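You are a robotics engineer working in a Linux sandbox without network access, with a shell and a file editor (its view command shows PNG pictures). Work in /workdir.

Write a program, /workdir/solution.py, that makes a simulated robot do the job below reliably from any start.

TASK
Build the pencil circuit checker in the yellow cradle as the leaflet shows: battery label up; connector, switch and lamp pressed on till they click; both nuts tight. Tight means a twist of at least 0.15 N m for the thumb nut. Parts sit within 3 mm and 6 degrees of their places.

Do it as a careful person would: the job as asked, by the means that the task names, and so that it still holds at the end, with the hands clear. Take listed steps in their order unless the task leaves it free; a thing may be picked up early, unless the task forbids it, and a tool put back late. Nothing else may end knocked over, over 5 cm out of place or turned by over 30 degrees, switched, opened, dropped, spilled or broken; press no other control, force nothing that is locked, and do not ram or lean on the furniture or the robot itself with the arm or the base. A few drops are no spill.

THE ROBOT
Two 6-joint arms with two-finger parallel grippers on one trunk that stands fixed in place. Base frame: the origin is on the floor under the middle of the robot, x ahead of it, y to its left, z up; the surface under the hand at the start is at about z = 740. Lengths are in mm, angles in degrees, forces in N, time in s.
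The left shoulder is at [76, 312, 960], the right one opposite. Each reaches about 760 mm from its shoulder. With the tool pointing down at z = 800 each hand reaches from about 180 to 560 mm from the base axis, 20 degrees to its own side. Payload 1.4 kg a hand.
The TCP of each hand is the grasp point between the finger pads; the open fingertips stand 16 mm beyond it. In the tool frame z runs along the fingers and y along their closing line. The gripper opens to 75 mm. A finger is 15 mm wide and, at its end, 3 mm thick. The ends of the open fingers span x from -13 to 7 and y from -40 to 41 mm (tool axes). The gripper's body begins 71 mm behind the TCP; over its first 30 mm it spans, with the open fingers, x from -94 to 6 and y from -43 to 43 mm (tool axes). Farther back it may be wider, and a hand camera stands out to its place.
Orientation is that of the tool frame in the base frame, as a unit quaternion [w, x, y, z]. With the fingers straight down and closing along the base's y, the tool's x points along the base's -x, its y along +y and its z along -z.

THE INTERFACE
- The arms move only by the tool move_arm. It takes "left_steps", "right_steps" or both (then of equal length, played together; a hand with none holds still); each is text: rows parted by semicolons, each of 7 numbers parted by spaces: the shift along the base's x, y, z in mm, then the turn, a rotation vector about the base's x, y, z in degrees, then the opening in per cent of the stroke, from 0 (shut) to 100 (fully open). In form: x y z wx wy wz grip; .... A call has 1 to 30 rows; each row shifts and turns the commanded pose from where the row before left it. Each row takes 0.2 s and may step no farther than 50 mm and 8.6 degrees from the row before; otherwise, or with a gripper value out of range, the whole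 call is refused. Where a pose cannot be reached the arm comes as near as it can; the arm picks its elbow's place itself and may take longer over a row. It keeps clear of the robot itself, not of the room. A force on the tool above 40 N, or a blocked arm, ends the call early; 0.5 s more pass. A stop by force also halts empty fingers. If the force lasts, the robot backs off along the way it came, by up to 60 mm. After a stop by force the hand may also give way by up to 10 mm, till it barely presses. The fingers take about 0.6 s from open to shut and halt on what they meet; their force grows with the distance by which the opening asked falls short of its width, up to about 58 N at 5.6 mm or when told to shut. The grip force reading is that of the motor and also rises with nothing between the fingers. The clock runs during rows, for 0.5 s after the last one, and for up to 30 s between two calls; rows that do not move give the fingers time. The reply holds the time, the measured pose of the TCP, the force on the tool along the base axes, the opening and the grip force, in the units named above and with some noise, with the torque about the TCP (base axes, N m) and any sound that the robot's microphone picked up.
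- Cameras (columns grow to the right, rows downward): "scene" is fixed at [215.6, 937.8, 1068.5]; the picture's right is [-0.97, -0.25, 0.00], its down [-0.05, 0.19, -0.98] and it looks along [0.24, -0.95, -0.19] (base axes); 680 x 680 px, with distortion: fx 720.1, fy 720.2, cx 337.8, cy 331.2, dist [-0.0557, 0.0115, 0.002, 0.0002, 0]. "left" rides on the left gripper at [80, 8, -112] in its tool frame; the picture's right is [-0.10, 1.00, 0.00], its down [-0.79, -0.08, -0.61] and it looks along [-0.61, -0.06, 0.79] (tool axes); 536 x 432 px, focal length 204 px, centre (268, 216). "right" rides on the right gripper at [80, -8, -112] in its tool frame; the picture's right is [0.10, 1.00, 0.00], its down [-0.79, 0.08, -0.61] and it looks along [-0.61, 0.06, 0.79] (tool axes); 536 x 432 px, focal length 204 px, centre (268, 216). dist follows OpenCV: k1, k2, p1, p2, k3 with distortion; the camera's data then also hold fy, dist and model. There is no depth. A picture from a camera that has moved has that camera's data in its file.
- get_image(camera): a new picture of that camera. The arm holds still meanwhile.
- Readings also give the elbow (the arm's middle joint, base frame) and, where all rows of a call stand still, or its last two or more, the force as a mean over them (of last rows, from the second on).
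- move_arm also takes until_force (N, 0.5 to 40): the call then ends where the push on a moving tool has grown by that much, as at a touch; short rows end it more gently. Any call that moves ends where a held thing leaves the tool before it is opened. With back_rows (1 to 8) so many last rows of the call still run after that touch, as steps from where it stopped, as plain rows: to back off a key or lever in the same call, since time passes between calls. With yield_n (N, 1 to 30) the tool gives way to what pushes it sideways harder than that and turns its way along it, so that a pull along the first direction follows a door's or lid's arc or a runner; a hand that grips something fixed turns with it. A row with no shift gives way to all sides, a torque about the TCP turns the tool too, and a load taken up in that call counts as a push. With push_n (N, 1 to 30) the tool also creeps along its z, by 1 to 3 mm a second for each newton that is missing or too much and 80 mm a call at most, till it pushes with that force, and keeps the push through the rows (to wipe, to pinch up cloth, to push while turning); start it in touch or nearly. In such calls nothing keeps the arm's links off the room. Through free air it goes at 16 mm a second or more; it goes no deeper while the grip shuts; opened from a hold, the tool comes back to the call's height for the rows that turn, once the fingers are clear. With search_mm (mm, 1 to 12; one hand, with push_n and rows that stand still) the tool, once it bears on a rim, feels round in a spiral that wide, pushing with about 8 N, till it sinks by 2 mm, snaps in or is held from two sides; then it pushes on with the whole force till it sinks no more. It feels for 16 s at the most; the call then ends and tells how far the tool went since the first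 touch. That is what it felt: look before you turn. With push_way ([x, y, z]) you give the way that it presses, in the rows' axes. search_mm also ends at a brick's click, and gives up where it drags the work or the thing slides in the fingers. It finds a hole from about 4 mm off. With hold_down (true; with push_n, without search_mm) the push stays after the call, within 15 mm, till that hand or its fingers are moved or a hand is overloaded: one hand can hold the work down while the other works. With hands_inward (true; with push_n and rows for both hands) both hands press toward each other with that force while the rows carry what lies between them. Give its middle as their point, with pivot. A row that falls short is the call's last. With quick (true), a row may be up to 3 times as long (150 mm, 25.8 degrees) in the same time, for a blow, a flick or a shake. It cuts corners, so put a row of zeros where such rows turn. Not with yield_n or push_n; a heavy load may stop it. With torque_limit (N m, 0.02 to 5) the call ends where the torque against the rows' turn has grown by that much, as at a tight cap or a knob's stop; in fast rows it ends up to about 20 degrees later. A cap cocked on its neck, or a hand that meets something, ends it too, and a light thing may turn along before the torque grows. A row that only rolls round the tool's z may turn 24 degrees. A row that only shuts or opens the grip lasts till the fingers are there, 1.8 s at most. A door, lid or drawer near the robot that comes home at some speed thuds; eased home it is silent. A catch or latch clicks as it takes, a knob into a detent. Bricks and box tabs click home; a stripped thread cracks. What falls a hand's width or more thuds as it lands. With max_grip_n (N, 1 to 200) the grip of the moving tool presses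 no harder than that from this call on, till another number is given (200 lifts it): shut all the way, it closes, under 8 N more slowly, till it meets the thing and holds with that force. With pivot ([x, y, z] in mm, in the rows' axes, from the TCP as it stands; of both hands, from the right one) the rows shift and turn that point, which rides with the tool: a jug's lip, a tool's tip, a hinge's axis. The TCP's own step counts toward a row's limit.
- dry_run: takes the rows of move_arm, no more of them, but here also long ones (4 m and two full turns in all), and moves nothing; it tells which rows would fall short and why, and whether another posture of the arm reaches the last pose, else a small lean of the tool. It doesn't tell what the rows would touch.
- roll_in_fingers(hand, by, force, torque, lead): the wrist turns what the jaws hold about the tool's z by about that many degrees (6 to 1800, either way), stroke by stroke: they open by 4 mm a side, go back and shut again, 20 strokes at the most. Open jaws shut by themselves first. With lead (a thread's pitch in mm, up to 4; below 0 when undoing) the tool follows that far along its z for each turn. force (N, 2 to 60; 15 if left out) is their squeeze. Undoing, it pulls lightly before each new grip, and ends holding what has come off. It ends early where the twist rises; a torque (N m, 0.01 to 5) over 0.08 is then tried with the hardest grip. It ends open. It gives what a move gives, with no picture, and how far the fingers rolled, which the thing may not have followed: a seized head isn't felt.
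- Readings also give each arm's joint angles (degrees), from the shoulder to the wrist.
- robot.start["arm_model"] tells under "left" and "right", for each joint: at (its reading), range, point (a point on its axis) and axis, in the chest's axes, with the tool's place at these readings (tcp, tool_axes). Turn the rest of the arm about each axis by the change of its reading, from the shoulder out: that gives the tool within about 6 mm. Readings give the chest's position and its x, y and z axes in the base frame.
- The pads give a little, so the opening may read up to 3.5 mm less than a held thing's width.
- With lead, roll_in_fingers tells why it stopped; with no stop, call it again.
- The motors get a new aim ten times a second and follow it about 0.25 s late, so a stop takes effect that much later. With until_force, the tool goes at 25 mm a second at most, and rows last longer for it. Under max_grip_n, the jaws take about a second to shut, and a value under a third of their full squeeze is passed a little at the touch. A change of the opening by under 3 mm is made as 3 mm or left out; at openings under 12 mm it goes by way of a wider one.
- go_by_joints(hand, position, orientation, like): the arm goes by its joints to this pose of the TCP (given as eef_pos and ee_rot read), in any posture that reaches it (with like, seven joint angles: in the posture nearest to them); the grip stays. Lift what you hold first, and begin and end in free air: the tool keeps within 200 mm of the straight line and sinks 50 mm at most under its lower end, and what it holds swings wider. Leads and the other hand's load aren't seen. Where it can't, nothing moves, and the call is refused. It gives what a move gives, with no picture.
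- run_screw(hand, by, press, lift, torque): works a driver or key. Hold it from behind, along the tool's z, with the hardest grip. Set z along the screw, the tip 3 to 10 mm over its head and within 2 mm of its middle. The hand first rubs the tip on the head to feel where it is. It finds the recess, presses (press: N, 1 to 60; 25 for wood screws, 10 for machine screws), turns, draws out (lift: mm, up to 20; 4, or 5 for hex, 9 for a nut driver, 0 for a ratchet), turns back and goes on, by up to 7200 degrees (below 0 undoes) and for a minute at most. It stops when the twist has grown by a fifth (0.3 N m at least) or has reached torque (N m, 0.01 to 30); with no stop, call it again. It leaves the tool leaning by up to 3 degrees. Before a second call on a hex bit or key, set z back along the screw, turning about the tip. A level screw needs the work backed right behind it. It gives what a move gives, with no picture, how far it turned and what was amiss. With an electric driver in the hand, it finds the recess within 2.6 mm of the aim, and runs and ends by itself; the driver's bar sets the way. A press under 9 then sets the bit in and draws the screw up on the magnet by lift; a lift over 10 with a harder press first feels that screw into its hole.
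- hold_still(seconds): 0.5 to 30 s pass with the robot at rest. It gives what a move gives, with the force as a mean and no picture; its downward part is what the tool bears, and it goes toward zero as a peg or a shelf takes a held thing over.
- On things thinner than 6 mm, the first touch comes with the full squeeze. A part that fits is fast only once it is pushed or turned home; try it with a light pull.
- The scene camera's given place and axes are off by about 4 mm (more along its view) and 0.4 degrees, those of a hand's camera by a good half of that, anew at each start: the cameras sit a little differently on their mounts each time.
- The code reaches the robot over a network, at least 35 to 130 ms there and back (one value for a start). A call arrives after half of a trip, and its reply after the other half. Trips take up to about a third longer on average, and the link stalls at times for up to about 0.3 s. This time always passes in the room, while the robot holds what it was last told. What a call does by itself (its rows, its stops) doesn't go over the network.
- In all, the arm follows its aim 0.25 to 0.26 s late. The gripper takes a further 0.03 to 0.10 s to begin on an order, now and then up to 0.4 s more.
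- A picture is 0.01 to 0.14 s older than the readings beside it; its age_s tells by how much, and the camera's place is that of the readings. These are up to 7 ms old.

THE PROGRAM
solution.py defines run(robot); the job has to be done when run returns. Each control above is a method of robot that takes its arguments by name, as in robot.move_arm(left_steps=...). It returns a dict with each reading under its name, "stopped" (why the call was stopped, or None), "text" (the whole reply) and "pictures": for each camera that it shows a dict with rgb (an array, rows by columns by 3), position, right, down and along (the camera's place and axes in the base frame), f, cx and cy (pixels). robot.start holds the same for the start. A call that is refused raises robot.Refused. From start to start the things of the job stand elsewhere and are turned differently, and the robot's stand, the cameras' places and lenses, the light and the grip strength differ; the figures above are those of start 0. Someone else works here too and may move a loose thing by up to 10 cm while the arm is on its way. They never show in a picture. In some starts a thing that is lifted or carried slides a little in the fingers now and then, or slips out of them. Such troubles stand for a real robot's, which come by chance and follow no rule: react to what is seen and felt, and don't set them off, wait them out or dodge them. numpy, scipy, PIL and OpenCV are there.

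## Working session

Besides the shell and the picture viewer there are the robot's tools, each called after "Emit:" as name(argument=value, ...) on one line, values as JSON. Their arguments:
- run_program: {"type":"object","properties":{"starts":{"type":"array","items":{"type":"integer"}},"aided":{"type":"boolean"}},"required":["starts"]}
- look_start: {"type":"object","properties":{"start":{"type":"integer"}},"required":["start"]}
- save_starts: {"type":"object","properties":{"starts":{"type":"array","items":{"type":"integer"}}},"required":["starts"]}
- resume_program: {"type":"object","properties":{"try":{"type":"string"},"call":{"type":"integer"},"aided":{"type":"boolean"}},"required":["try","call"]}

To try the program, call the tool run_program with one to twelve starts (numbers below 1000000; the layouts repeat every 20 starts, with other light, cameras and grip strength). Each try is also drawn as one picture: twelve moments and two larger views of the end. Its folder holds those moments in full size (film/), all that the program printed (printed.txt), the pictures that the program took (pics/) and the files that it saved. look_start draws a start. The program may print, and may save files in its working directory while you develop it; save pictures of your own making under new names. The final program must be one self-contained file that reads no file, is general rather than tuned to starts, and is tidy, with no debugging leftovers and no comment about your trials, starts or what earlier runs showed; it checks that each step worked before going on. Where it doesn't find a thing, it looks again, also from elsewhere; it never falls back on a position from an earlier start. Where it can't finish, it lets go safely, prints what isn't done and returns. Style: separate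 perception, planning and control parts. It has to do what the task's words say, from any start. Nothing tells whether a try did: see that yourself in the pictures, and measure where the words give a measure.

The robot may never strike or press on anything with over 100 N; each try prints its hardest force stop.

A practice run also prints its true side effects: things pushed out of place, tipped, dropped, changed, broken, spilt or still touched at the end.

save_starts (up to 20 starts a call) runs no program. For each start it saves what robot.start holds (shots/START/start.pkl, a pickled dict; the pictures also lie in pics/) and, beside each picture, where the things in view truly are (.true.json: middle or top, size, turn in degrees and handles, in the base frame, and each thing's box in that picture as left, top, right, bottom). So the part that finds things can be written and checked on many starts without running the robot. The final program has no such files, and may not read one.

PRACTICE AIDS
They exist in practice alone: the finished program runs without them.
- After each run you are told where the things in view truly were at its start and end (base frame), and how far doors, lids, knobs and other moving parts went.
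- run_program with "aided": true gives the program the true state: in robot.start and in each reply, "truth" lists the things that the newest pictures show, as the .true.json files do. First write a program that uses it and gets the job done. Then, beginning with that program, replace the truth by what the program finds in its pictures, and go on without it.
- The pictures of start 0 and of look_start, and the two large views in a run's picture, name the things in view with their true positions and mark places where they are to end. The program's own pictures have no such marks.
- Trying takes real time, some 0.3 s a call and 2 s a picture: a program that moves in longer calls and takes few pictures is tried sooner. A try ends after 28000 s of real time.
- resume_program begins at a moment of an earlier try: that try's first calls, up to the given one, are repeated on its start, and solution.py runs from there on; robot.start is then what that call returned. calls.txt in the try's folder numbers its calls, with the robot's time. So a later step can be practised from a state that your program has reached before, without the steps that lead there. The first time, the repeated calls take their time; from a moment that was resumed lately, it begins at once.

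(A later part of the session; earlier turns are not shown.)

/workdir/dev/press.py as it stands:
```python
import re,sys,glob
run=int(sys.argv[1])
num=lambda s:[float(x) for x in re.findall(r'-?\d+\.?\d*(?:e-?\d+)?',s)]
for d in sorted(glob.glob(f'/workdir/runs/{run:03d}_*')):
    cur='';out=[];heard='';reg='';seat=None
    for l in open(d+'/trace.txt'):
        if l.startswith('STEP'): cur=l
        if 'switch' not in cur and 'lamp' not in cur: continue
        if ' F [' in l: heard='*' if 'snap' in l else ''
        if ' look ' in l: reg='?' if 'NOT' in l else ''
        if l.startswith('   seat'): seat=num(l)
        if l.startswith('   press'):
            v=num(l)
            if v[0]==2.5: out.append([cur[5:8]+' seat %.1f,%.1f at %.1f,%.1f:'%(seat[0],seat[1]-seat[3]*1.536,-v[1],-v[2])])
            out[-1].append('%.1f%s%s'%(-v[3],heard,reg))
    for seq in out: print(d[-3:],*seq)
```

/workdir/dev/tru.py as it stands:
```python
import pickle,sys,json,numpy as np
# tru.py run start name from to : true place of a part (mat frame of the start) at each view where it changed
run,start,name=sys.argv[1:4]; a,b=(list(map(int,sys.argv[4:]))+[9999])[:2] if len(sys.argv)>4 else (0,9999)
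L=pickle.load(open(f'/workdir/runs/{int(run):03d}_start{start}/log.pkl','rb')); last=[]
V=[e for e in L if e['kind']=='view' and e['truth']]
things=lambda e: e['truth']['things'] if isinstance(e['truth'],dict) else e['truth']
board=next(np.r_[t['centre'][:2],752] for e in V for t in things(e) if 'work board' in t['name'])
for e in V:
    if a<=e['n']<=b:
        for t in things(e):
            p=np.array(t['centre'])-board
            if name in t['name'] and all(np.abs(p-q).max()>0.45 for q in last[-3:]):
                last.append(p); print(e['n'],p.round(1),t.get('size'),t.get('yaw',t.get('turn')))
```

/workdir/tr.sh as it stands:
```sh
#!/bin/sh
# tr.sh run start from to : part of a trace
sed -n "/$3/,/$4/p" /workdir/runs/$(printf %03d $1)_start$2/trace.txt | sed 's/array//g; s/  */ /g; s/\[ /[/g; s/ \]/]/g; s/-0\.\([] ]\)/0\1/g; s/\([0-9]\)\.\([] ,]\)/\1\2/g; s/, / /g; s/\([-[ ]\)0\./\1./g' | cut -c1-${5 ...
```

Emit:
run_program(starts=[163,175,164,172,171,180,181,186,188,189,190,194], aided=true)

```text
start 163: the program ran to its end; ended at 1157 s after 720 calls; force stops 0; side effects: none; picture: runs/021_start163/film.png
truly, at the start (base frame, mm): kit battery middle [524.0, 160.0, 761.0], turned -90.0 degrees; probe pencil middle [473.0, 80.0, 769.0], turned -1.0 degrees; probe pencil middle [473.0, 30.0, 769.0], turned -1.0 degrees; clamp bar middle [523.0, -2.0, 756.0], turned -49.0 degrees; clamp bar middle [456.0, -187.0, 756.0], turned -93.0 degrees; battery connector middle [425.0, 160.0, 759.0], turned -90.0 degrees; thumb nut middle [369.0, -181.0, 759.0], turned -32.0 degrees; thumb nut middle [339.0, -275.0, 759.0], turned 166.0 degrees; plug-in switch middle [645.0, -353.0, 750.0], turned -94.0 degrees; plug-in lamp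 middle [479.0, -361.0, 767.0], turned 141.0 degrees; grey school sock middle [362.0, 464.0, 748.0], its own corners (two of the hem, then the upper outer ends) [[397.0, 605.0, 749.0], [296.0, 470.0, 749.0], [372.0, 312.0, 750.0], [421.0, 340.0, 751.0]], the middle of its top edge [367.0, 492.0, 745.0], 100% lying open; sock tray middle [400.0, 463.0, 746.0], turned -90.0 degrees; checker cradle middle [454.0, -95.0, 773.0], turned -90.0 degrees; grey school sock middle [446.0, 464.0, 748.0], its own corners (two of the hem, then the upper outer ends) [[481.0, 605.0, 749.0], [380.0, 470.0, 749.0], [456.0, 312.0, 750.0], [505.0, 340.0, 751.0]], the middle of its top edge [451.0, 492.0, 745.0], 100% lying open; green work board middle [475.0, -95.0, 755.0], turned -90.0 degrees; pink wiping cloth middle [626.0, 408.0, 766.0], its own corners [[661.0, 320.0, 753.0], [649.0, 391.0, 745.0], [591.0, 531.0, 786.0], [664.0, 349.0, 777.0]], 24% lying open
truly, at the end (base frame, mm): kit battery middle [473.0, -96.0, 766.0], turned -90.0 degrees; probe pencil middle [506.0, -73.0, 771.0], turned 180.0 degrees; probe pencil middle [505.0, -119.0, 771.0], turned -179.0 degrees; clamp bar middle [525.0, -96.0, 779.0], turned -91.0 degrees; clamp bar middle [431.0, -95.0, 779.0], turned -92.0 degrees; battery connector middle [503.0, -96.0, 766.0], turned -90.0 degrees; thumb nut middle [525.0, -96.0, 790.0], turned -94.0 degrees; thumb nut middle [431.0, -95.0, 790.0], turned -36.0 degrees; plug-in switch middle [387.0, -80.0, 772.0], turned -90.0 degrees; plug-in lamp middle [387.0, -110.0, 774.0], turned -90.0 degrees; grey school sock middle [362.0, 464.0, 748.0], its own corners (two of the hem, then the upper outer ends) [[397.0, 605.0, 749.0], [296.0, 470.0, 749.0], [372.0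, 312.0, 750.0], [421.0, 340.0, 751.0]], the middle of its top edge [367.0, 492.0, 745.0], 100% lying open; sock tray middle [400.0, 463.0, 746.0], turned -90.0 degrees; grey school sock middle [446.0, 464.0, 748.0], its own corners (two of the hem, then the upper outer ends) [[481.0, 605.0, 749.0], [380.0, 470.0, 749.0], [456.0, 312.0, 750.0], [505.0, 340.0, 751.0]], the middle of its top edge [451.0, 492.0, 745.0], 100% lying open; pink wiping cloth middle [626.0, 408.0, 766.0], its own corners [[661.0, 320.0, 753.0], [649.0, 391.0, 745.0], [591.0, 531.0, 786.0], [664.0, 349.0, 777.0]], 24% lying open; washing tray middle [645.0, 463.0, 757.0], turned -90.0 degrees; checker cradle middle [454.0, -95.0, 773.0], turned -90.0 degrees
far thumb nut: right hand out of reach, approached as far as the arm can
The circuit checker is built.

start 175: the program ran to its end; ended at 1077 s after 736 calls; force stops 0; side effects: none; picture: runs/021_start175/film.png
truly, at the start (base frame, mm): kit battery middle [474.0, 210.0, 761.0], turned -90.0 degrees; probe pencil middle [423.0, 130.0, 769.0], turned -4.0 degrees; probe pencil middle [423.0, 80.0, 769.0], turned -4.0 degrees; clamp bar middle [547.0, -90.0, 756.0], turned 29.0 degrees; clamp bar middle [319.0, -144.0, 756.0], turned -81.0 degrees; battery connector middle [375.0, 210.0, 759.0], turned -90.0 degrees; thumb nut middle [511.0, 10.0, 759.0], turned -165.0 degrees; thumb nut middle [389.0, -204.0, 759.0], turned 9.0 degrees; plug-in switch middle [429.0, -401.0, 748.0], turned 159.0 degrees; plug-in lamp middle [307.0, -359.0, 767.0], turned 30.0 degrees; checker cradle middle [404.0, -45.0, 773.0], turned -90.0 degrees; green work board middle [425.0, -45.0, 755.0], turned -90.0 degrees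; grey school sock middle [312.0, 514.0, 748.0], its own corners (two of the hem, then the upper outer ends) [[347.0, 656.0, 749.0], [246.0, 520.0, 749.0], [322.0, 362.0, 750.0], [371.0, 390.0, 751.0]], the middle of its top edge [316.0, 542.0, 745.0], 100% lying open; sock tray middle [350.0, 513.0, 746.0], turned -90.0 degrees; grey school sock middle [396.0, 514.0, 748.0], its own corners (two of the hem, then the upper outer ends) [[431.0, 656.0, 749.0], [330.0, 520.0, 749.0], [406.0, 362.0, 750.0], [455.0, 390.0, 751.0]], the middle of its top edge [400.0, 542.0, 745.0], 100% lying open; pink wiping cloth middle [576.0, 459.0, 766.0], its own corners [[610.0, 371.0, 753.0], [599.0, 441.0, 745.0], [541.0, 581.0, 786.0], [614.0, 399.0, 777.0]], 24% lying open
truly, at the end (base frame, mm): kit battery middle [424.0, -46.0, 766.0], turned -90.0 degrees; probe pencil middle [456.0, -22.0, 771.0], turned 177.0 degrees; probe pencil middle [456.0, -68.0, 771.0], turned 177.0 degrees; clamp bar middle [381.0, -44.0, 779.0], turned 90.0 degrees; clamp bar middle [475.0, -45.0, 779.0], turned -91.0 degrees; battery connector middle [453.0, -46.0, 766.0], turned -90.0 degrees; thumb nut middle [381.0, -45.0, 790.0], turned 151.0 degrees; thumb nut middle [475.0, -45.0, 790.0], turned -41.0 degrees; plug-in switch middle [338.0, -30.0, 772.0], turned 90.0 degrees; plug-in lamp middle [337.0, -60.0, 774.0], turned 90.0 degrees; grey school sock middle [312.0, 514.0, 748.0], its own corners (two of the hem, then the upper outer ends) [[347.0, 656.0, 749.0], [246.0, 520.0, 749.0], [322.0, 362.0, 750.0], [371.0, 390.0, 751.0]], the middle of its top edge [316.0, 542.0, 745.0], 100% lying open; sock tray middle [350.0, 513.0, 746.0], turned -90.0 degrees; grey school sock middle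 [396.0, 514.0, 748.0], its own corners (two of the hem, then the upper outer ends) [[431.0, 656.0, 749.0], [330.0, 520.0, 749.0], [406.0, 362.0, 750.0], [455.0, 390.0, 751.0]], the middle of its top edge [400.0, 542.0, 745.0], 100% lying open; pink wiping cloth middle [576.0, 459.0, 766.0], its own corners [[610.0, 371.0, 753.0], [599.0, 441.0, 745.0], [541.0, 581.0, 786.0], [614.0, 399.0, 777.0]], 24% lying open; washing tray middle [595.0, 513.0, 757.0], turned -90.0 degrees
switch: stopped in row 26 (right hand): the held thing left the tool; the commanded pose is now the measured one
The circuit checker is built.

start 164: the program ran to its end; ended at 1017 s after 730 calls; force stops 0; side effects: none; picture: runs/021_start164/film.png
truly, at the start (base frame, mm): kit battery middle [474.0, 160.0, 761.0], turned -90.0 degrees; probe pencil middle [423.0, 80.0, 769.0], turned 0.0 degrees; probe pencil middle [423.0, 30.0, 769.0], turned 0.0 degrees; clamp bar middle [556.0, -96.0, 756.0], turned -67.0 degrees; clamp bar middle [414.0, -227.0, 756.0], turned -68.0 degrees; battery connector middle [375.0, 160.0, 759.0], turned -90.0 degrees; thumb nut middle [360.0, -200.0, 759.0], turned 90.0 degrees; thumb nut middle [339.0, -259.0, 759.0], turned -23.0 degrees; plug-in switch middle [396.0, -395.0, 765.0], turned -13.0 degrees; plug-in lamp middle [301.0, -316.0, 767.0], turned 76.0 degrees; checker cradle middle [404.0, -95.0, 773.0], turned -90.0 degrees; green work board middle [425.0, -95.0, 755.0], turned -90.0 degrees; circuit checker leaflet middle [730.0, -166.0, 873.0], turned -83.0 degrees
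truly, at the end (base frame, mm): kit battery middle [424.0, -96.0, 766.0], turned -90.0 degrees; probe pencil middle [456.0, -72.0, 771.0], turned 179.0 degrees; probe pencil middle [456.0, -118.0, 771.0], turned 179.0 degrees; clamp bar middle [381.0, -96.0, 779.0], turned -90.0 degrees; clamp bar middle [475.0, -95.0, 779.0], turned -91.0 degrees; battery connector middle [453.0, -96.0, 766.0], turned -90.0 degrees; thumb nut middle [381.0, -95.0, 790.0], turned 60.0 degrees; thumb nut middle [475.0, -95.0, 790.0], turned -86.0 degrees; plug-in switch middle [337.0, -80.0, 772.0], turned 90.0 degrees; plug-in lamp middle [337.0, -111.0, 775.0], turned 90.0 degrees; washing tray middle [595.0, 463.0, 757.0], turned -90.0 degrees; checker cradle middle [404.0, -95.0, 773.0], turned -90.0 degrees; green work board middle [425.0, -95.0, 755.0], turned -90.0 degrees
The circuit checker is built.

start 172: the program ran to its end; ended at 902 s after 599 calls; force stops 0; side effects: none; picture: runs/021_start172/film.png
truly, at the start (base frame, mm): kit battery middle [374.0, 310.0, 761.0], turned -90.0 degrees; probe pencil middle [323.0, 230.0, 769.0], turned 0.0 degrees; probe pencil middle [323.0, 180.0, 769.0], turned 0.0 degrees; clamp bar middle [371.0, 131.0, 756.0], turned 16.0 degrees; clamp bar middle [426.0, 60.0, 756.0], turned -95.0 degrees; battery connector middle [275.0, 310.0, 759.0], turned -90.0 degrees; thumb nut middle [219.0, -81.0, 759.0], turned 22.0 degrees; thumb nut middle [344.0, -106.0, 759.0], turned -15.0 degrees; plug-in switch middle [428.0, -210.0, 765.0], turned 131.0 degrees; plug-in lamp middle [471.0, -188.0, 767.0], turned -150.0 degrees; checker cradle middle [303.0, 55.0, 773.0], turned -90.0 degrees; green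 work board middle [325.0, 55.0, 755.0], turned -90.0 degrees; circuit checker leaflet middle [636.0, 21.0, 873.0], turned -94.0 degrees; pink wiping cloth middle [476.0, 559.0, 766.0], its own corners [[510.0, 471.0, 753.0], [499.0, 541.0, 745.0], [441.0, 681.0, 786.0], [514.0, 499.0, 777.0]], 24% lying open; grey school sock middle [296.0, 614.0, 748.0], its own corners (two of the hem, then the upper outer ends) [[331.0, 756.0, 749.0], [230.0, 620.0, 749.0], [306.0, 462.0, 750.0], [355.0, 490.0, 751.0]], the middle of its top edge [300.0, 642.0, 745.0], 100% lying open
truly, at the end (base frame, mm): kit battery middle [323.0, 56.0, 766.0], turned -90.0 degrees; probe pencil middle [355.0, 33.0, 771.0], turned 151.0 degrees; probe pencil middle [356.0, 79.0, 771.0], turned 157.0 degrees; clamp bar middle [374.0, 56.0, 779.0], turned 90.0 degrees; clamp bar middle [281.0, 55.0, 779.0], turned -90.0 degrees; battery connector middle [353.0, 56.0, 766.0], turned -90.0 degrees; thumb nut middle [281.0, 55.0, 790.0], turned -66.0 degrees; thumb nut middle [375.0, 56.0, 790.0], turned 137.0 degrees; plug-in switch middle [237.0, 70.0, 772.0], turned -90.0 degrees; plug-in lamp middle [237.0, 40.0, 775.0], turned -90.0 degrees; grey school sock middle [296.0, 614.0, 748.0], its own corners (two of the hem, then the upper outer ends) [[331.0, 756.0, 749.0], [230.0, 620.0, 749.0], [306.0, 462.0, 750.0], [355.0, 490.0, 751.0]], the middle of its top edge [300.0, 642.0, 745.0], 100% lying open; grey school sock middle [212.0, 614.0, 748.0], its own corners (two of the hem, then the upper outer ends) [[247.0, 756.0, 749.0], [146.0, 620.0, 749.0], [222.0, 462.0, 750.0], [271.0, 490.0, 751.0]], the middle of its top edge [216.0, 642.0, 745.0], 100% lying open; sock tray middle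 [250.0, 613.0, 746.0], turned -90.0 degrees; pink wiping cloth middle [476.0, 559.0, 766.0], its own corners [[510.0, 471.0, 753.0], [499.0, 541.0, 745.0], [441.0, 681.0, 786.0], [514.0, 499.0, 777.0]], 24% lying open; shirt tub middle [540.0, -555.0, 775.0], turned 0.0 degrees; orange t-shirt middle [559.0, -541.0, 779.0], its own corners (two of the hem, then the upper outer ends) [[619.0, -517.0, 745.0], [568.0, -564.0, 745.0], [451.0, -530.0, 745.0], [535.0, -502.0, 745.0]], the middle of its top edge [543.0, -519.0, 820.0], 17% lying open
far thumb nut: the thumb nut is not where it was
The circuit checker is built.

start 171: the program ran to its end; ended at 1027 s after 733 calls; force stops 0; side effects: none; picture: runs/021_start171/film.png
truly, at the start (base frame, mm): kit battery middle [474.0, 210.0, 761.0], turned -90.0 degrees; probe pencil middle [423.0, 130.0, 769.0], turned -5.0 degrees; probe pencil middle [423.0, 80.0, 769.0], turned -5.0 degrees; clamp bar middle [511.0, -158.0, 756.0], turned -148.0 degrees; clamp bar middle [505.0, 98.0, 756.0], turned 96.0 degrees; battery connector middle [375.0, 210.0, 759.0], turned -90.0 degrees; thumb nut middle [533.0, 17.0, 759.0], turned -127.0 degrees; thumb nut middle [317.0, -199.0, 759.0], turned -123.0 degrees; plug-in switch middle [459.0, -304.0, 765.0], turned -112.0 degrees; plug-in lamp middle [538.0, -338.0, 767.0], turned 75.0 degrees; checker cradle middle [404.0, -45.0, 773.0], turned -90.0 degrees; green work board middle [425.0, -45.0, 755.0], turned -90.0 degrees; circuit checker leaflet middle [707.0, -55.0, 873.0], turned -89.0 degrees; grey school sock middle [312.0, 514.0, 748.0], its own corners (two of the hem, then the upper outer ends) [[347.0, 656.0, 749.0], [246.0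, 520.0, 749.0], [322.0, 362.0, 750.0], [371.0, 390.0, 751.0]], the middle of its top edge [316.0, 542.0, 745.0], 100% lying open; grey school sock middle [396.0, 514.0, 748.0], its own corners (two of the hem, then the upper outer ends) [[431.0, 656.0, 749.0], [330.0, 520.0, 749.0], [406.0, 362.0, 750.0], [455.0, 390.0, 751.0]], the middle of its top edge [400.0, 542.0, 745.0], 100% lying open; sock tray middle [350.0, 513.0, 746.0], turned -90.0 degrees
truly, at the end (base frame, mm): kit battery middle [424.0, -45.0, 766.0], turned -90.0 degrees; probe pencil middle [456.0, -22.0, 771.0], turned -178.0 degrees; probe pencil middle [456.0, -68.0, 771.0], turned -178.0 degrees; clamp bar middle [476.0, -45.0, 779.0], turned -91.0 degrees; clamp bar middle [381.0, -45.0, 779.0], turned 89.0 degrees; battery connector middle [453.0, -46.0, 766.0], turned -90.0 degrees; thumb nut middle [382.0, -45.0, 790.0], turned -171.0 degrees; thumb nut middle [476.0, -45.0, 790.0], turned 32.0 degrees; plug-in switch middle [338.0, -30.0, 772.0], turned -90.0 degrees; plug-in lamp middle [337.0, -61.0, 775.0], turned -90.0 degrees; sock tray middle [350.0, 513.0, 746.0], turned -90.0 degrees; grey school sock middle [396.0, 514.0, 748.0], its own corners (two of the hem, then the upper outer ends) [[431.0, 656.0, 749.0], [330.0, 520.0, 749.0], [406.0, 362.0, 750.0], [455.0, 390.0, 751.0]], the middle of its top edge [400.0, 542.0, 745.0], 100% lying open; pink wiping cloth middle [576.0, 459.0, 766.0], its own corners [[610.0, 371.0, 753.0], [599.0, 441.0, 745.0], [541.0, 581.0, 786.0], [614.0, 399.0, 777.0]], 24% lying open; washing tray middle [595.0, 513.0, 757.0], turned -90.0 degrees
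near thumb nut: the fingers do not get down round the thumb nut
The circuit checker is built.

start 180: the program ran to its end; ended at 1159 s after 768 calls; force stops 0; side effects: none; picture: runs/021_start180/film.png
truly, at the start (base frame, mm): kit battery middle [574.0, 310.0, 761.0], turned -90.0 degrees; probe pencil middle [523.0, 230.0, 769.0], turned 0.0 degrees; probe pencil middle [523.0, 180.0, 769.0], turned 0.0 degrees; clamp bar middle [608.0, 148.0, 756.0], turned -160.0 degrees; clamp bar middle [571.0, -27.0, 756.0], turned 120.0 degrees; battery connector middle [475.0, 310.0, 759.0], turned -90.0 degrees; thumb nut middle [379.0, -13.0, 759.0], turned -135.0 degrees; thumb nut middle [390.0, -134.0, 759.0], turned 63.0 degrees; plug-in switch middle [441.0, -254.0, 765.0], turned 122.0 degrees; plug-in lamp middle [572.0, -270.0, 767.0], turned -27.0 degrees; checker cradle middle [503.0, 55.0, 773.0], turned -90.0 degrees; green work board middle [525.0, 55.0, 755.0], turned -90.0 degrees
truly, at the end (base frame, mm): kit battery middle [523.0, 55.0, 766.0], turned -90.0 degrees; probe pencil middle [557.0, 79.0, 771.0], turned 164.0 degrees; probe pencil middle [555.0, 33.0, 771.0], turned 163.0 degrees; clamp bar middle [481.0, 56.0, 779.0], turned 88.0 degrees; clamp bar middle [575.0, 56.0, 779.0], turned 92.0 degrees; battery connector middle [552.0, 55.0, 766.0], turned -90.0 degrees; thumb nut middle [575.0, 56.0, 790.0], turned -154.0 degrees; thumb nut middle [481.0, 56.0, 790.0], turned 52.0 degrees; plug-in switch middle [437.0, 71.0, 772.0], turned 90.0 degrees; plug-in lamp middle [437.0, 40.0, 775.0], turned 90.0 degrees; grey school sock middle [412.0, 614.0, 748.0], its own corners (two of the hem, then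 the upper outer ends) [[447.0, 755.0, 749.0], [346.0, 620.0, 749.0], [422.0, 462.0, 750.0], [471.0, 490.0, 751.0]], the middle of its top edge [417.0, 642.0, 745.0], 100% lying open; sock tray middle [450.0, 613.0, 746.0], turned -90.0 degrees; grey school sock middle [496.0, 614.0, 748.0], its own corners (two of the hem, then the upper outer ends) [[531.0, 755.0, 749.0], [430.0, 620.0, 749.0], [506.0, 462.0, 750.0], [555.0, 490.0, 751.0]], the middle of its top edge [501.0, 642.0, 745.0], 100% lying open
The circuit checker is built.

start 181: the program ran to its end; ended at 973 s after 696 calls; force stops 0; side effects: none; picture: runs/021_start181/film.png
truly, at the start (base frame, mm): kit battery middle [474.0, 210.0, 761.0], turned -90.0 degrees; probe pencil middle [423.0, 130.0, 769.0], turned -6.0 degrees; probe pencil middle [423.0, 80.0, 769.0], turned -6.0 degrees; clamp bar middle [552.0, -90.0, 756.0], turned 104.0 degrees; clamp bar middle [506.0, 115.0, 756.0], turned -170.0 degrees; battery connector middle [375.0, 210.0, 759.0], turned -90.0 degrees; thumb nut middle [557.0, 19.0, 759.0], turned 63.0 degrees; thumb nut middle [360.0, -210.0, 759.0], turned 90.0 degrees; plug-in switch middle [526.0, -267.0, 765.0], turned 137.0 degrees; plug-in lamp middle [348.0, -358.0, 767.0], turned 167.0 degrees; checker cradle middle [403.0, -45.0, 773.0], turned -90.0 degrees; green work board middle [425.0, -45.0, 755.0], turned -90.0 degrees; grey school sock middle [312.0, 514.0, 748.0], its own corners (two of the hem, then the upper outer ends) [[347.0, 655.0, 749.0], [246.0, 520.0, 749.0], [322.0, 362.0, 750.0], [371.0, 390.0, 751.0]], the middle of its top edge [317.0, 542.0, 745.0], 100% lying open; grey school sock middle [396.0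, 514.0, 748.0], its own corners (two of the hem, then the upper outer ends) [[431.0, 655.0, 749.0], [330.0, 520.0, 749.0], [406.0, 362.0, 750.0], [455.0, 390.0, 751.0]], the middle of its top edge [401.0, 542.0, 745.0], 100% lying open; sock tray middle [350.0, 513.0, 746.0], turned -90.0 degrees
truly, at the end (base frame, mm): kit battery middle [423.0, -46.0, 766.0], turned -90.0 degrees; probe pencil middle [455.0, -68.0, 771.0], turned 179.0 degrees; probe pencil middle [455.0, -22.0, 771.0], turned 179.0 degrees; clamp bar middle [381.0, -45.0, 779.0], turned 90.0 degrees; clamp bar middle [475.0, -45.0, 779.0], turned 90.0 degrees; battery connector middle [453.0, -46.0, 766.0], turned -90.0 degrees; thumb nut middle [381.0, -46.0, 790.0], turned 39.0 degrees; thumb nut middle [475.0, -45.0, 790.0], turned 13.0 degrees; plug-in switch middle [337.0, -31.0, 772.0], turned 90.0 degrees; plug-in lamp middle [337.0, -61.0, 775.0], turned -90.0 degrees; grey school sock middle [312.0, 514.0, 748.0], its own corners (two of the hem, then the upper outer ends) [[347.0, 655.0, 749.0], [246.0, 520.0, 749.0], [322.0, 362.0, 750.0], [371.0, 390.0, 751.0]], the middle of its top edge [317.0, 542.0, 745.0], 100% lying open; sock tray middle [350.0, 513.0, 746.0], turned -90.0 degrees; grey school sock middle [396.0, 514.0, 748.0], its own corners (two of the hem, then the upper outer ends) [[431.0, 655.0, 749.0], [330.0, 520.0, 749.0], [406.0, 362.0, 750.0], [455.0, 390.0, 751.0]], the middle of its top edge [401.0, 542.0, 745.0], 100% lying open; pink wiping cloth middle [576.0, 458.0, 766.0], its own corners [[611.0, 370.0, 753.0], [599.0, 441.0, 745.0], [541.0, 581.0, 786.0], [614.0, 399.0, 777.0]], 24% lying open; washing tray middle [595.0, 513.0, 757.0], turned -90.0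 degrees; checker cradle middle [404.0, -46.0, 773.0], turned -90.0 degrees
The circuit checker is built.

start 186: the program ran to its end; ended at 1050 s after 668 calls; force stops 0; side effects: none; picture: runs/021_start186/film.png
truly, at the start (base frame, mm): kit battery middle [474.0, 260.0, 761.0], turned -90.0 degrees; probe pencil middle [423.0, 180.0, 769.0], turned -2.0 degrees; probe pencil middle [423.0, 130.0, 769.0], turned -2.0 degrees; clamp bar middle [558.0, 45.0, 756.0], turned -77.0 degrees; clamp bar middle [514.0, -69.0, 756.0], turned -26.0 degrees; battery connector middle [375.0, 260.0, 759.0], turned -90.0 degrees; thumb nut middle [281.0, 36.0, 759.0], turned 85.0 degrees; thumb nut middle [280.0, -171.0, 759.0], turned -114.0 degrees; plug-in switch middle [454.0, -320.0, 765.0], turned 93.0 degrees; plug-in lamp middle [521.0, -244.0, 767.0], turned -42.0 degrees; grey school sock middle [312.0, 564.0, 748.0], its own corners (two of the hem, then the upper outer ends) [[347.0, 705.0, 749.0], [246.0, 570.0, 749.0], [322.0, 412.0, 750.0], [371.0, 440.0, 751.0]], the middle of its top edge [317.0, 592.0, 745.0], 100% lying open; sock tray middle [350.0, 563.0, 746.0], turned -90.0 degrees; grey school sock middle [396.0, 564.0, 748.0], its own corners (two of the hem, then the upper outer ends) [[431.0, 705.0, 749.0], [330.0, 570.0, 749.0], [406.0, 412.0, 750.0], [455.0, 440.0, 751.0]], the middle of its top edge [401.0, 592.0, 745.0], 100% lying open; checker cradle middle [403.0, 5.0, 773.0], turned -90.0 degrees; green work board middle [425.0, 5.0, 755.0], turned -90.0 degrees; pink wiping cloth middle [576.0, 508.0, 766.0], its own corners [[611.0, 420.0, 753.0], [599.0, 491.0, 745.0], [541.0, 631.0, 786.0], [614.0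, 449.0, 777.0]], 24% lying open
truly, at the end (base frame, mm): kit battery middle [423.0, 5.0, 766.0], turned -90.0 degrees; probe pencil middle [455.0, 28.0, 771.0], turned -180.0 degrees; probe pencil middle [454.0, -18.0, 771.0], turned -179.0 degrees; clamp bar middle [381.0, 5.0, 779.0], turned -92.0 degrees; clamp bar middle [474.0, 5.0, 779.0], turned -91.0 degrees; battery connector middle [452.0, 5.0, 766.0], turned -90.0 degrees; thumb nut middle [475.0, 4.0, 790.0], turned -115.0 degrees; thumb nut middle [381.0, 5.0, 790.0], turned 75.0 degrees; plug-in switch middle [337.0, 20.0, 772.0], turned -91.0 degrees; plug-in lamp middle [336.0, -10.0, 775.0], turned 89.0 degrees; grey school sock middle [312.0, 564.0, 748.0], its own corners (two of the hem, then the upper outer ends) [[347.0, 705.0, 749.0], [246.0, 570.0, 749.0], [322.0, 412.0, 750.0], [371.0, 440.0, 751.0]], the middle of its top edge [317.0, 592.0, 745.0], 100% lying open; sock tray middle [350.0, 563.0, 746.0], turned -90.0 degrees; grey school sock middle [396.0, 564.0, 748.0], its own corners (two of the hem, then the upper outer ends) [[431.0, 705.0, 749.0], [330.0, 570.0, 749.0], [406.0, 412.0, 750.0], [455.0, 440.0, 751.0]], the middle of its top edge [401.0, 592.0, 745.0], 100% lying open; pink wiping cloth middle [576.0, 508.0, 766.0], its own corners [[611.0, 420.0, 753.0], [599.0, 491.0, 745.0], [541.0, 631.0, 786.0], [614.0, 449.0, 777.0]], 24% lying open; washing tray middle [595.0, 563.0, 757.0], turned -90.0 degrees; blue wiping cloth middle [595.0, 650.0, 762.0], its own corners [[639.0, 633.0, 745.0], [583.0, 559.0, 746.0], [580.0, 688.0, 775.0], [653.0, 736.0, 757.0]], 24% lying open
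The circuit checker is built.

start 188: the program ran to its end; ended at 2049 s after 1125 calls; force stops 1, the hardest at 45 N; side effects: none; picture: runs/021_start188/film.png
truly, at the start (base frame, mm): kit battery middle [424.0, 210.0, 761.0], turned -90.0 degrees; probe pencil middle [373.0, 130.0, 769.0], turned -1.0 degrees; probe pencil middle [373.0, 80.0, 769.0], turned -1.0 degrees; clamp bar middle [407.0, 125.0, 756.0], turned 98.0 degrees; clamp bar middle [479.0, 8.0, 756.0], turned -116.0 degrees; battery connector middle [325.0, 210.0, 759.0], turned -90.0 degrees; thumb nut middle [442.0, -158.0, 759.0], turned 114.0 degrees; thumb nut middle [267.0, -230.0, 759.0], turned 137.0 degrees; plug-in switch middle [291.0, -336.0, 765.0], turned 80.0 degrees; plug-in lamp middle [513.0, -309.0, 767.0], turned -60.0 degrees; checker cradle middle [354.0, -45.0, 773.0], turned -90.0 degrees; green work board middle [375.0, -45.0, 755.0], turned -90.0 degrees; circuit checker leaflet middle [656.0, -87.0, 873.0], turned -87.0 degrees; grey school sock middle [346.0, 514.0, 748.0], its own corners (two of the hem, then the upper outer ends) [[381.0, 656.0, 749.0], [280.0, 520.0, 749.0], [356.0, 362.0, 750.0], [405.0, 390.0, 751.0]], the middle of its top edge [350.0, 542.0, 745.0], 100% lying open
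truly, at the end (base frame, mm): kit battery middle [462.0, -43.0, 770.0], turned -95.0 degrees; probe pencil middle [496.0, -23.0, 773.0], turned -180.0 degrees; probe pencil middle [492.0, -69.0, 773.0], turned -180.0 degrees; clamp bar middle [421.0, -40.0, 785.0], turned 85.0 degrees; clamp bar middle [514.0, -48.0, 779.0], turned 85.0 degrees; battery connector middle [492.0, -46.0, 768.0], turned -95.0 degrees; thumb nut middle [515.0, -48.0, 791.0], turned 92.0 degrees; thumb nut middle [421.0, -40.0, 797.0], turned 154.0 degrees; plug-in switch middle [378.0, -22.0, 781.0], turned 85.0 degrees; plug-in lamp middle [510.0, -334.0, 760.0], turned -55.0 degrees; grey school sock middle [262.0, 514.0, 748.0], its own corners (two of the hem, then the upper outer ends) [[297.0, 656.0, 749.0], [196.0, 520.0, 749.0], [272.0, 362.0, 750.0], [321.0, 390.0, 751.0]], the middle of its top edge [266.0, 542.0, 745.0], 100% lying open; sock tray middle [300.0, 513.0, 746.0], turned -90.0 degrees; grey school sock middle [346.0, 514.0, 748.0], its own corners (two of the hem, then the upper outer ends) [[381.0, 656.0, 749.0], [280.0, 520.0, 749.0], [356.0, 362.0, 750.0], [405.0, 390.0, 751.0]], the middle of its top edge [350.0, 542.0, 745.0], 100% lying open; pink wiping cloth middle [526.0, 459.0, 766.0], its own corners [[560.0, 371.0, 753.0], [549.0, 441.0, 745.0], [491.0, 581.0, 786.0], [564.0, 399.0, 777.0]], 24% lying open; washing tray middle [545.0, 513.0, 757.0], turned -90.0 degrees
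switch: it keeps catching on the way down
far clamp bar: no clamp bar is to be found
far clamp bar: the arm does not reach
far clamp bar: no clamp bar is to be found
connector: the fingers do not get down round the connector
Stopped: the connector could not be fitted.  Not done: connector, far clamp bar, near clamp bar, far thumb nut, near thumb nut, switch, lamp

start 189: the program ran to its end; ended at 1150 s after 763 calls; force stops 0; side effects: none; picture: runs/021_start189/film.png
truly, at the start (base frame, mm): kit battery middle [424.0, 260.0, 761.0], turned -90.0 degrees; probe pencil middle [373.0, 180.0, 769.0], turned -4.0 degrees; probe pencil middle [373.0, 130.0, 769.0], turned -4.0 degrees; clamp bar middle [206.0, 44.0, 747.0], turned -89.0 degrees; clamp bar middle [497.0, 10.0, 756.0], turned 13.0 degrees; battery connector middle [325.0, 260.0, 759.0], turned -90.0 degrees; thumb nut middle [450.0, 74.0, 759.0], turned -32.0 degrees; thumb nut middle [279.0, -161.0, 759.0], turned -164.0 degrees; plug-in switch middle [310.0, -223.0, 765.0], turned -70.0 degrees; plug-in lamp middle [312.0, -297.0, 767.0], turned -153.0 degrees; checker cradle middle [353.0, 5.0, 773.0], turned -90.0 degrees; green work board middle [375.0, 5.0, 755.0], turned -90.0 degrees; circuit checker leaflet middle [671.0, -4.0, 873.0], turned -90.0 degrees
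truly, at the end (base frame, mm): kit battery middle [373.0, 5.0, 766.0], turned -90.0 degrees; probe pencil middle [406.0, 28.0, 771.0], turned 179.0 degrees; probe pencil middle [405.0, -18.0, 771.0], turned 179.0 degrees; clamp bar middle [331.0, 5.0, 779.0], turned -91.0 degrees; clamp bar middle [425.0, 5.0, 779.0], turned 89.0 degrees; battery connector middle [402.0, 5.0, 766.0], turned -90.0 degrees; thumb nut middle [331.0, 5.0, 790.0], turned -89.0 degrees; thumb nut middle [425.0, 5.0, 790.0], turned 35.0 degrees; plug-in switch middle [287.0, 20.0, 772.0], turned -90.0 degrees; plug-in lamp middle [287.0, -10.0, 775.0], turned -90.0 degrees; grey school sock middle [262.0, 564.0, 748.0], its own corners (two of the hem, then the upper outer ends) [[297.0, 705.0, 749.0], [196.0, 570.0, 749.0], [272.0, 412.0, 750.0], [321.0, 440.0, 751.0]], the middle of its top edge [267.0, 592.0, 745.0], 100% lying open; sock tray middle [300.0, 563.0, 746.0], turned -90.0 degrees; grey school sock middle [346.0, 564.0, 748.0], its own corners (two of the hem, then the upper outer ends) [[381.0, 705.0, 749.0], [280.0, 570.0, 749.0], [356.0, 412.0, 750.0], [405.0, 440.0, 751.0]], the middle of its top edge [351.0, 592.0, 745.0], 100% lying open; shirt tub middle [590.0, -605.0, 775.0], turned 0.0 degrees; orange t-shirt middle [609.0, -591.0, 779.0], its own corners (two of the hem, then the upper outer ends) [[669.0, -567.0, 745.0], [618.0, -614.0, 745.0], [501.0, -581.0, 745.0], [584.0, -552.0, 745.0]], the middle of its top edge [593.0, -569.0, 820.0], 17% lying open
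The circuit checker is built.

start 190: the program ran to its end; ended at 1177 s after 827 calls; force stops 0; side effects: none; picture: runs/021_start190/film.png
truly, at the start (base frame, mm): kit battery middle [424.0, 360.0, 761.0], turned -90.0 degrees; probe pencil middle [373.0, 280.0, 769.0], turned -3.0 degrees; probe pencil middle [373.0, 230.0, 769.0], turned -3.0 degrees; clamp bar middle [436.0, 9.0, 756.0], turned 41.0 degrees; clamp bar middle [277.0, 5.0, 756.0], turned -67.0 degrees; battery connector middle [325.0, 360.0, 759.0], turned -90.0 degrees; thumb nut middle [432.0, 167.0, 759.0], turned -175.0 degrees; thumb nut middle [334.0, -63.0, 759.0], turned 75.0 degrees; plug-in switch middle [237.0, -154.0, 765.0], turned -87.0 degrees; plug-in lamp middle [256.0, -190.0, 767.0], turned -45.0 degrees; checker cradle middle [353.0, 105.0, 773.0], turned -90.0 degrees; green work board middle [375.0, 105.0, 755.0], turned -90.0 degrees; pink wiping cloth middle [526.0, 609.0, 766.0], its own corners [[560.0, 521.0, 753.0], [549.0, 591.0, 745.0], [491.0, 731.0, 786.0], [564.0, 549.0, 777.0]], 24% lying open; grey school sock middle [346.0, 664.0, 748.0], its own corners (two of the hem, then the upper outer ends) [[381.0, 806.0, 749.0], [280.0, 670.0, 749.0], [356.0, 512.0, 750.0], [405.0, 540.0, 751.0]], the middle of its top edge [350.0, 692.0, 745.0], 100% lying open; grey school sock middle [262.0, 664.0, 748.0], its own corners (two of the hem, then the upper outer ends) [[297.0, 806.0, 749.0], [196.0, 670.0, 749.0], [272.0, 512.0, 750.0], [321.0, 540.0, 751.0]], the middle of its top edge [266.0, 692.0, 745.0], 100% lying open; sock tray middle [300.0, 663.0, 746.0], turned -90.0 degrees
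truly, at the end (base frame, mm): kit battery middle [373.0, 105.0, 766.0], turned -90.0 degrees; probe pencil middle [405.0, 82.0, 771.0], turned -173.0 degrees; probe pencil middle [406.0, 128.0, 771.0], turned -174.0 degrees; clamp bar middle [331.0, 106.0, 779.0], turned 89.0 degrees; clamp bar middle [425.0, 105.0, 779.0], turned -91.0 degrees; battery connector middle [403.0, 105.0, 766.0], turned -90.0 degrees; thumb nut middle [331.0, 106.0, 790.0], turned -22.0 degrees; thumb nut middle [425.0, 105.0, 790.0], turned 74.0 degrees; plug-in switch middle [287.0, 121.0, 772.0], turned -90.0 degrees; plug-in lamp middle [287.0, 91.0, 774.0], turned -91.0 degrees; grey school sock middle [262.0, 664.0, 748.0], its own corners (two of the hem, then the upper outer ends) [[297.0, 806.0, 749.0], [196.0, 670.0, 749.0], [272.0, 512.0, 750.0], [321.0, 540.0, 751.0]], the middle of its top edge [266.0, 692.0, 745.0], 100% lying open; grey school sock middle [346.0, 664.0, 748.0], its own corners (two of the hem, then the upper outer ends) [[381.0, 806.0, 749.0], [280.0, 670.0, 749.0], [356.0, 512.0, 750.0], [405.0, 540.0, 751.0]], the middle of its top edge [350.0, 692.0, 745.0], 100% lying open; sock tray middle [300.0, 663.0, 746.0], turned -90.0 degrees; checker cradle middle [353.0, 106.0, 773.0], turned -90.0 degrees; green work board middle [375.0, 105.0, 755.0], turned -90.0 degrees; shirt tub middle [590.0, -505.0, 775.0], turned 0.0 degrees
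battery: the battery is not where it was
left pencil: stopped in row 6 (left hand): the held thing left the tool; the commanded pose is now the measured one
switch: it keeps catching on the way down
The circuit checker is built.

start 194: the program ran to its end; ended at 1122 s after 749 calls; force stops 0; side effects: none; picture: runs/021_start194/film.png
truly, at the start (base frame, mm): kit battery middle [524.0, 260.0, 761.0], turned -90.0 degrees; probe pencil middle [473.0, 180.0, 769.0], turned -1.0 degrees; probe pencil middle [473.0, 130.0, 769.0], turned -1.0 degrees; clamp bar middle [568.0, 53.0, 756.0], turned -82.0 degrees; clamp bar middle [356.0, -93.0, 756.0], turned -34.0 degrees; battery connector middle [425.0, 260.0, 759.0], turned -90.0 degrees; thumb nut middle [343.0, -16.0, 759.0], turned -168.0 degrees; thumb nut middle [360.0, -147.0, 759.0], turned 58.0 degrees; plug-in switch middle [377.0, -279.0, 765.0], turned -178.0 degrees; plug-in lamp middle [496.0, -304.0, 767.0], turned 18.0 degrees; grey school sock middle [362.0, 564.0, 748.0], its own corners (two of the hem, then the upper outer ends) [[397.0, 706.0, 749.0], [296.0, 570.0, 749.0], [372.0, 412.0, 750.0], [421.0, 440.0, 751.0]], the middle of its top edge [366.0, 592.0, 745.0], 100% lying open; sock tray middle [400.0, 563.0, 746.0], turned -90.0 degrees; grey school sock middle [446.0, 564.0, 748.0], its own corners (two of the hem, then the upper outer ends) [[481.0, 706.0, 749.0], [380.0, 570.0, 749.0], [456.0, 412.0, 750.0], [505.0, 440.0, 751.0]], the middle of its top edge [450.0, 592.0, 745.0], 100% lying open; checker cradle middle [453.0, 5.0, 773.0], turned -90.0 degrees; green work board middle [475.0, 5.0, 755.0], turned -90.0 degrees; pink wiping cloth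 middle [626.0, 509.0, 766.0], its own corners [[660.0, 421.0, 753.0], [649.0, 491.0, 745.0], [591.0, 631.0, 786.0], [664.0, 450.0, 777.0]], 24% lying open
truly, at the end (base frame, mm): kit battery middle [474.0, 5.0, 766.0], turned -91.0 degrees; probe pencil middle [508.0, 28.0, 771.0], turned -175.0 degrees; probe pencil middle [505.0, -18.0, 771.0], turned -172.0 degrees; clamp bar middle [432.0, 6.0, 779.0], turned -91.0 degrees; clamp bar middle [525.0, 5.0, 779.0], turned -92.0 degrees; battery connector middle [503.0, 5.0, 766.0], turned -91.0 degrees; thumb nut middle [525.0, 5.0, 790.0], turned 152.0 degrees; thumb nut middle [431.0, 5.0, 790.0], turned -132.0 degrees; plug-in switch middle [387.0, 20.0, 772.0], turned -90.0 degrees; plug-in lamp middle [387.0, -10.0, 774.0], turned 90.0 degrees; grey school sock middle [362.0, 564.0, 748.0], its own corners (two of the hem, then the upper outer ends) [[397.0, 706.0, 749.0], [296.0, 570.0, 749.0], [372.0, 412.0, 750.0], [421.0, 440.0, 751.0]], the middle of its top edge [366.0, 592.0, 745.0], 100% lying open; sock tray middle [400.0, 563.0, 746.0], turned -90.0 degrees; grey school sock middle [446.0, 564.0, 748.0], its own corners (two of the hem, then the upper outer ends) [[481.0, 706.0, 749.0], [380.0, 570.0, 749.0], [456.0, 412.0, 750.0], [505.0, 440.0, 751.0]], the middle of its top edge [450.0, 592.0, 745.0], 100% lying open; pink wiping cloth middle [626.0, 509.0, 766.0], its own corners [[660.0, 421.0, 753.0], [649.0, 491.0, 745.0], [591.0, 631.0, 786.0], [664.0, 450.0, 777.0]], 24% lying open
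The circuit checker is built.
```

```bash
cd /workdir; ./tr.sh 21 188 "STEP switch" "keeps catching" 190 | grep "plan\|gripped\|CAUGHT\|press " | head -40; python3 dev/tru.py 21 188 cradle | head -8; python3 dev/tru.py 21 188 switch | head -24 | cut -c1-22 | tr '\n' ' '
```

```text
 plan switch True 7.4 ('right' 'open 29/16' ([0  0  12.7]) 'pick z,x' ([0 0 -1]) ([-.18 -.98 0]) 'put' ([-87.59 15.63 20.3]) ([0 0 1]) ([0 0 -1]) ([-.01 -1  0]))
 gripped [-.28 -.02 -.64 0 -.17 -1.59] before [-.31 -.23 -.64 -.07 -.17 .87]
 press 2.5 [.25 .55 -5.95 .16 .21 -.06]
 press 5.0 [.22 .51 -5.81 .23 .25 -.09]
 press 7.5 [.07 .4 -1.2 .02 -.05 -.28]
 press 10.0 [-.01 .31 -.38 .2 -.21 -.28]
 press 12.5 [.01 .31 -.34 -.02 -.04 -.29]
 press 15.0 [.01 .3 -.31 -.01 -.02 -.29]
 press 17.5 [-.02 .24 -.3 .07 -.08 -.3]
 press 20.0 [-.01 .23 -.27 -.03 .01 -.29]
 CAUGHT at None spot [0 0] landed [-.02 -.23] lead [.01 .12]
 press 2.5 [.8 .36 -5.14 .35 -.25 -.35]
 press 5.0 [.83 .45 -4.99 0 .08 -.36]
 press 7.5 [.78 .44 -4.97 .11 .03 -.36]
 press 10.0 [.65 .46 -4.95 .12 -.31 -.21]
 press 12.5 [.63 .48 -4.92 .16 -.17 -.17]
 press 15.0 [.56 .46 -4.9 .25 -.22 -.12]
 press 17.5 [.51 .51 -4.81 -.01 0 -.08]
 press 20.0 [.42 .48 -4.83 .14 -.06 .02]
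 CAUGHT at None spot [0 .4] landed [-.41 -.5] lead [.22 .56]
 press 2.5 [.4 .44 -4.94 .45 .08 -.32]
 press 5.0 [.42 .52 -4.87 .13 .36 -.32]
 press 7.5 [.4 .55 -4.85 .09 .38 -.32]
 press 10.0 [.25 .46 -.25 .3 -.19 -.07]
 press 12.5 [.29 .54 -.29 -.17 .15 -.07]
 press 15.0 [.26 .52 -.27 -.17 .15 -.06]
 press 17.5 [.19 .47 -.24 .09 -.1 -.03]
 press 20.0 [.16 .45 -.23 .14 -.13 -.03]
 CAUGHT at None spot [.19 .6] landed [-.14 -.48] lead [.39 1.1]
 press 2.5 [.34 .59 -.57 .52 .33 -.07]
 press 5.0 [.29 .61 -.55 .39 .14 -.12]
 press 7.5 [.27 .65 -.51 .17 .09 -.11]
 press 10.0 [.26 .66 -.48 .11 .14 -.11]
 press 12.5 [.25 .69 -.44 -.06 .17 -.13]
 press 15.0 [.16 .62 -.4 .21 -.16 -.09]
 press 17.5 [.14 .62 -.37 .21 -.16 -.08]
 press 20.0 [.14 .65 -.29 .08 -.05 -.1]
 CAUGHT at None spot [.19 .6] landed [-.13 -.65] lead [.55 1.73]
 CAUGHT at .0 spot [.19 .6] landed [.15 2.27] lead [.58 .89]
 press 2.5 [.24 -1.21 -4.19 -.21 -.04 .24]
7 [-21.   0.  21.] [60.0, 163.0, 42.0] -90.0
58 [-22.   1.  21.] [60.0, 163.0, 42.0] -90.0
60 [-21.   1.  21.] [60.0, 163.0, 42.0] -90.0
120 [-22.   0.  21.] [60.0, 163.0, 42.0] -90.0
276 [-22.   0.  22.] [60.0, 163.0, 42.0] -90.0
290 [-22.   1.  21.] [60.0, 163.0, 42.0] -90.0
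297 [-21.   0.  21.] [60.0, 163.0, 42.0] -90.0
302 [-22.   0.  21.] [60.0, 163.0, 42.0] -90.0
7 [ -84. -291.   13.]  460 [-85.  15.  40.] [ 462 [-90.  16.  30.] [ 464 [-89.  16.  30.] [ 468 [-88.  16.  27.] [ 470 [-88.  15.  25.] [ 474 [-88.  15.  21.] [ 476 [-88.  16.  20.] [ 489 [-89.  17.  30.] [ 491 [-88.  17.  29.] [ 493 [-89.  16.  25.] [ 497 [-89.  15.  25.] [ 503 [-89.  15.  24.] [ 509 [-88.  15.  24.] [ 511 [-88.  15.  25.] [ 514 [-87.  17.  29.] [ 516 [-88.  15.  26.] [ 520 [-88.  15.  24.] [ 524 [-88.  15.  20.] [ 537 [-88.  17.  31.] [ 539 [-87.  17.  31.] [ 541 [-88.  15.  25.] [ 543 [-88.  15.  20.] [ 562 [-87.  17.  30.] [ 
```

```bash
cd /workdir && ./tr.sh 21 188 "#467 " "#490 " 170 | grep "t=" ; grep "heard" runs/021_start188/trace.txt | sed 's/.*#\([0-9]*\) .*heard/\1 heard/' | cut -c1-100; grep "FITTED\|STEP" runs/021_start188/trace.txt | sed -n 1,6p;  python3 dev/tru.py 21 188 cradle 470 | head -8; python3 dev/press.py 21 | cut -c1-200 | head -30
```

```text
 #467 t=772/1705 r 3 [0 .3 -4.7 .1 -.1 .1] g8 F [-.8 .0 5.1] T [.0 -.02 -.01] w 15.0 49.3 
 #469 t=773/1711 r 4 [-.2 .8 -7.3 .3 .1 0] g8 F [.45 1.95 16.03] T [.05 -.03 .04] w 15.0 48.9 
 #471 t=775/1717 r 3 [0 1.1 -1.3 .3 .2 0] g8 F [-1.29 .49 17.25] T [.07 .01 .05] w 15.0 48.6 
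 #473 t=776/1721 r 3 [0 .9 -1.2 .4 .2 0] g8 F [-.86 1.11 13.9] T [-.05 -.04 .08] w 15.0 48.7 
 #475 t=778/1728 r 3 [-.1 1 -1.3 .2 0 -.2] g8 F [-.68 -.69 12.56] T [.06 .01 .11] w 15.0 49.1 
 #477 t=780/1737 r 3 [-.2 .8 -1.3 .3 0 -.2] g8 F [.55 1.15 15.06] T [.03 .01 .11] w 15.0 48.7 
 #479 t=781/1743 r 3 [-.2 .9 -1.3 .2 0 -.2] g8 F [.54 1.62 17.02] T [.01 .07 .09] w 15.0 49.3 
 #481 t=782/1749 r 3 [-.2 .8 -1.3 .2 .1 -.2] g8 F [-.98 -.72 17.56] T [.06 .09 .08] w 15.0 49.2 
 #483 t=784/1755 r 3 [-.2 .8 -1.2 .2 0 -.2] g8 F [-.14 .76 20.38] T [.04 .04 .12] w 15.0 49.1 
 #485 t=785/1761 r 3 [1.2 -7 10.5 -2 -.7 .9] g8 F [.4 1.2 4.0] T [.02 .04 .07] w 15.0 48.8 
 #487 t=787/1766 r 3 [.1 .3 10.7 .3 0 0] g8 F [-.2 -.4 -2.2] T [-.04 .05 .06] w 15.0 49.0 
 #488 t=790/1772 r 10 [0 0 -.5 0 0 0] g8 F [-.4 -.1 -.2] T [-.02 .01 .01] w 15.0 48.9 
 #490 t=792/1781 r 10 [.4 -.7 .1 .1 0 0] g8 F [-.6 -1.7 -1.0] T [-.01 .06 .06] w 15.0 48.8 
115 heard': 'snap'}
STEP battery
STEP battery
  FITTED battery [-0.74  0.46  0.    0.    0.   -0.48] False
STEP connector
STEP connector
  FITTED connector [-1.52 -0.47  0.    0.    0.    2.72] False
470 [-22.   0.  21.] [60.0, 163.0, 42.0] -91.0
489 [-22.   1.  26.] [60.0, 163.0, 42.0] -92.0
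493 [-22.   0.  24.] [60.0, 163.0, 42.0] -91.0
514 [-21.   1.  26.] [60.0, 163.0, 42.0] -91.0
524 [-22.   0.  21.] [60.0, 163.0, 42.0] -91.0
537 [-21.   0.  27.] [60.0, 163.0, 42.0] -92.0
539 [-20.   1.  27.] [60.0, 163.0, 42.0] -92.0
541 [-21.   0.  24.] [60.0, 163.0, 42.0] -91.0
163 swi seat 0.1,0.5 at 0.1,0.0: 4.8 4.8 4.8 4.8 4.7 4.7 4.7 4.7
163 swi seat 0.2,0.4 at -0.2,1.0: 3.5 2.9 1.7 1.1 -2.3* -2.3
163 lam seat 0.2,-0.3 at 0.1,-0.5: 4.7 1.6* 0.9
164 swi seat 0.4,0.6 at -0.2,-0.7: 6.4 6.4 6.4 6.3 6.3
164 swi seat 0.4,0.7 at -0.3,0.1: 6.6 6.0 6.0 6.0 6.0
164 swi seat 0.5,0.7 at 0.4,1.6: 7.2 7.2 7.2 7.2 7.2
164 swi seat 0.7,0.5 at -0.3,0.9: 7.1 7.1 7.1 7.1 7.1
164 swi seat 0.8,0.1 at -0.4,-0.6: 5.9 5.8 5.8 5.5 3.3 0.1* 0.1
164 lam seat 0.8,-0.5 at 0.3,-0.8: 6.4 2.0* 1.1
171 swi seat 0.5,0.5 at 0.1,-0.5: 4.4 3.9 3.8 0.6* 0.5
171 lam seat 0.5,0.2 at -0.6,-0.7: 6.8 6.7 6.7 6.4 6.3
171 lam seat 0.5,-0.0 at -0.6,-0.2: 6.7 6.6 6.6 6.5 6.4
171 lam seat 0.7,-0.6 at -0.5,-0.5: 6.2 6.2 6.1 4.4 0.9* 0.8
172 swi seat -0.1,0.6 at 0.2,-0.3: 4.5 3.8 3.6 0.4* 0.4
172 lam seat -0.1,0.2 at 0.5,0.7: 7.4 7.2 7.0 6.4 6.4
172 lam seat 0.1,0.4 at 0.2,0.7: 7.4 7.2 7.0 0.8* 0.7
175 swi seat 0.5,0.6 at -0.5,-0.5: 4.7 4.7 4.7 4.6 4.6 4.6 4.6 4.6
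175 swi seat 0.6,0.4 at -0.1,0.4: 4.3 4.1 4.0 2.9 -2.4* -2.4
175 lam seat 0.7,-0.2 at -0.0,-0.5: 4.8 2.3* 1.1
180 swi seat 0.7,0.7 at -0.3,0.5: 4.3 4.0 3.6 0.5* 0.5
180 lam seat 0.5,0.4 at 0.2,0.2: 6.6 6.6 6.5 6.4 6.4
180 lam seat 0.3,0.3 at 0.4,0.8: 7.4 7.4 7.2 7.1 6.9
180 lam seat 0.6,0.1 at 0.2,0.4: 6.9 6.8 6.2 6.2 6.1
180 lam seat 0.5,-0.0 at -1.8,-0.1: 7.7 7.6 7.6 7.6 7.6
180 lam seat 0.3,-0.1 at 0.0,-0.0: 6.1 6.1 6.0 5.8 3.6 0.5* 0.5
181 swi seat 0.4,0.5 at 0.1,-0.7: 4.7 4.6 4.5 4.5 4.5 4.5 4.5 4.5
181 swi seat 0.4,0.3 at 0.1,0.5: 3.0 2.5 1.6 1.0 -0.8 -2.6* -2.6
181 lam seat 0.5,-0.3 at 0.5,-1.0: 4.3 1.0* 0.8
186 swi seat 0.1,0.8 at 0.0,-0.6: 3.6 1.1* -0.1
186 lam seat -0.0,0.4 at -0.0,-0.7: 2.8 1.0* 0.9
```

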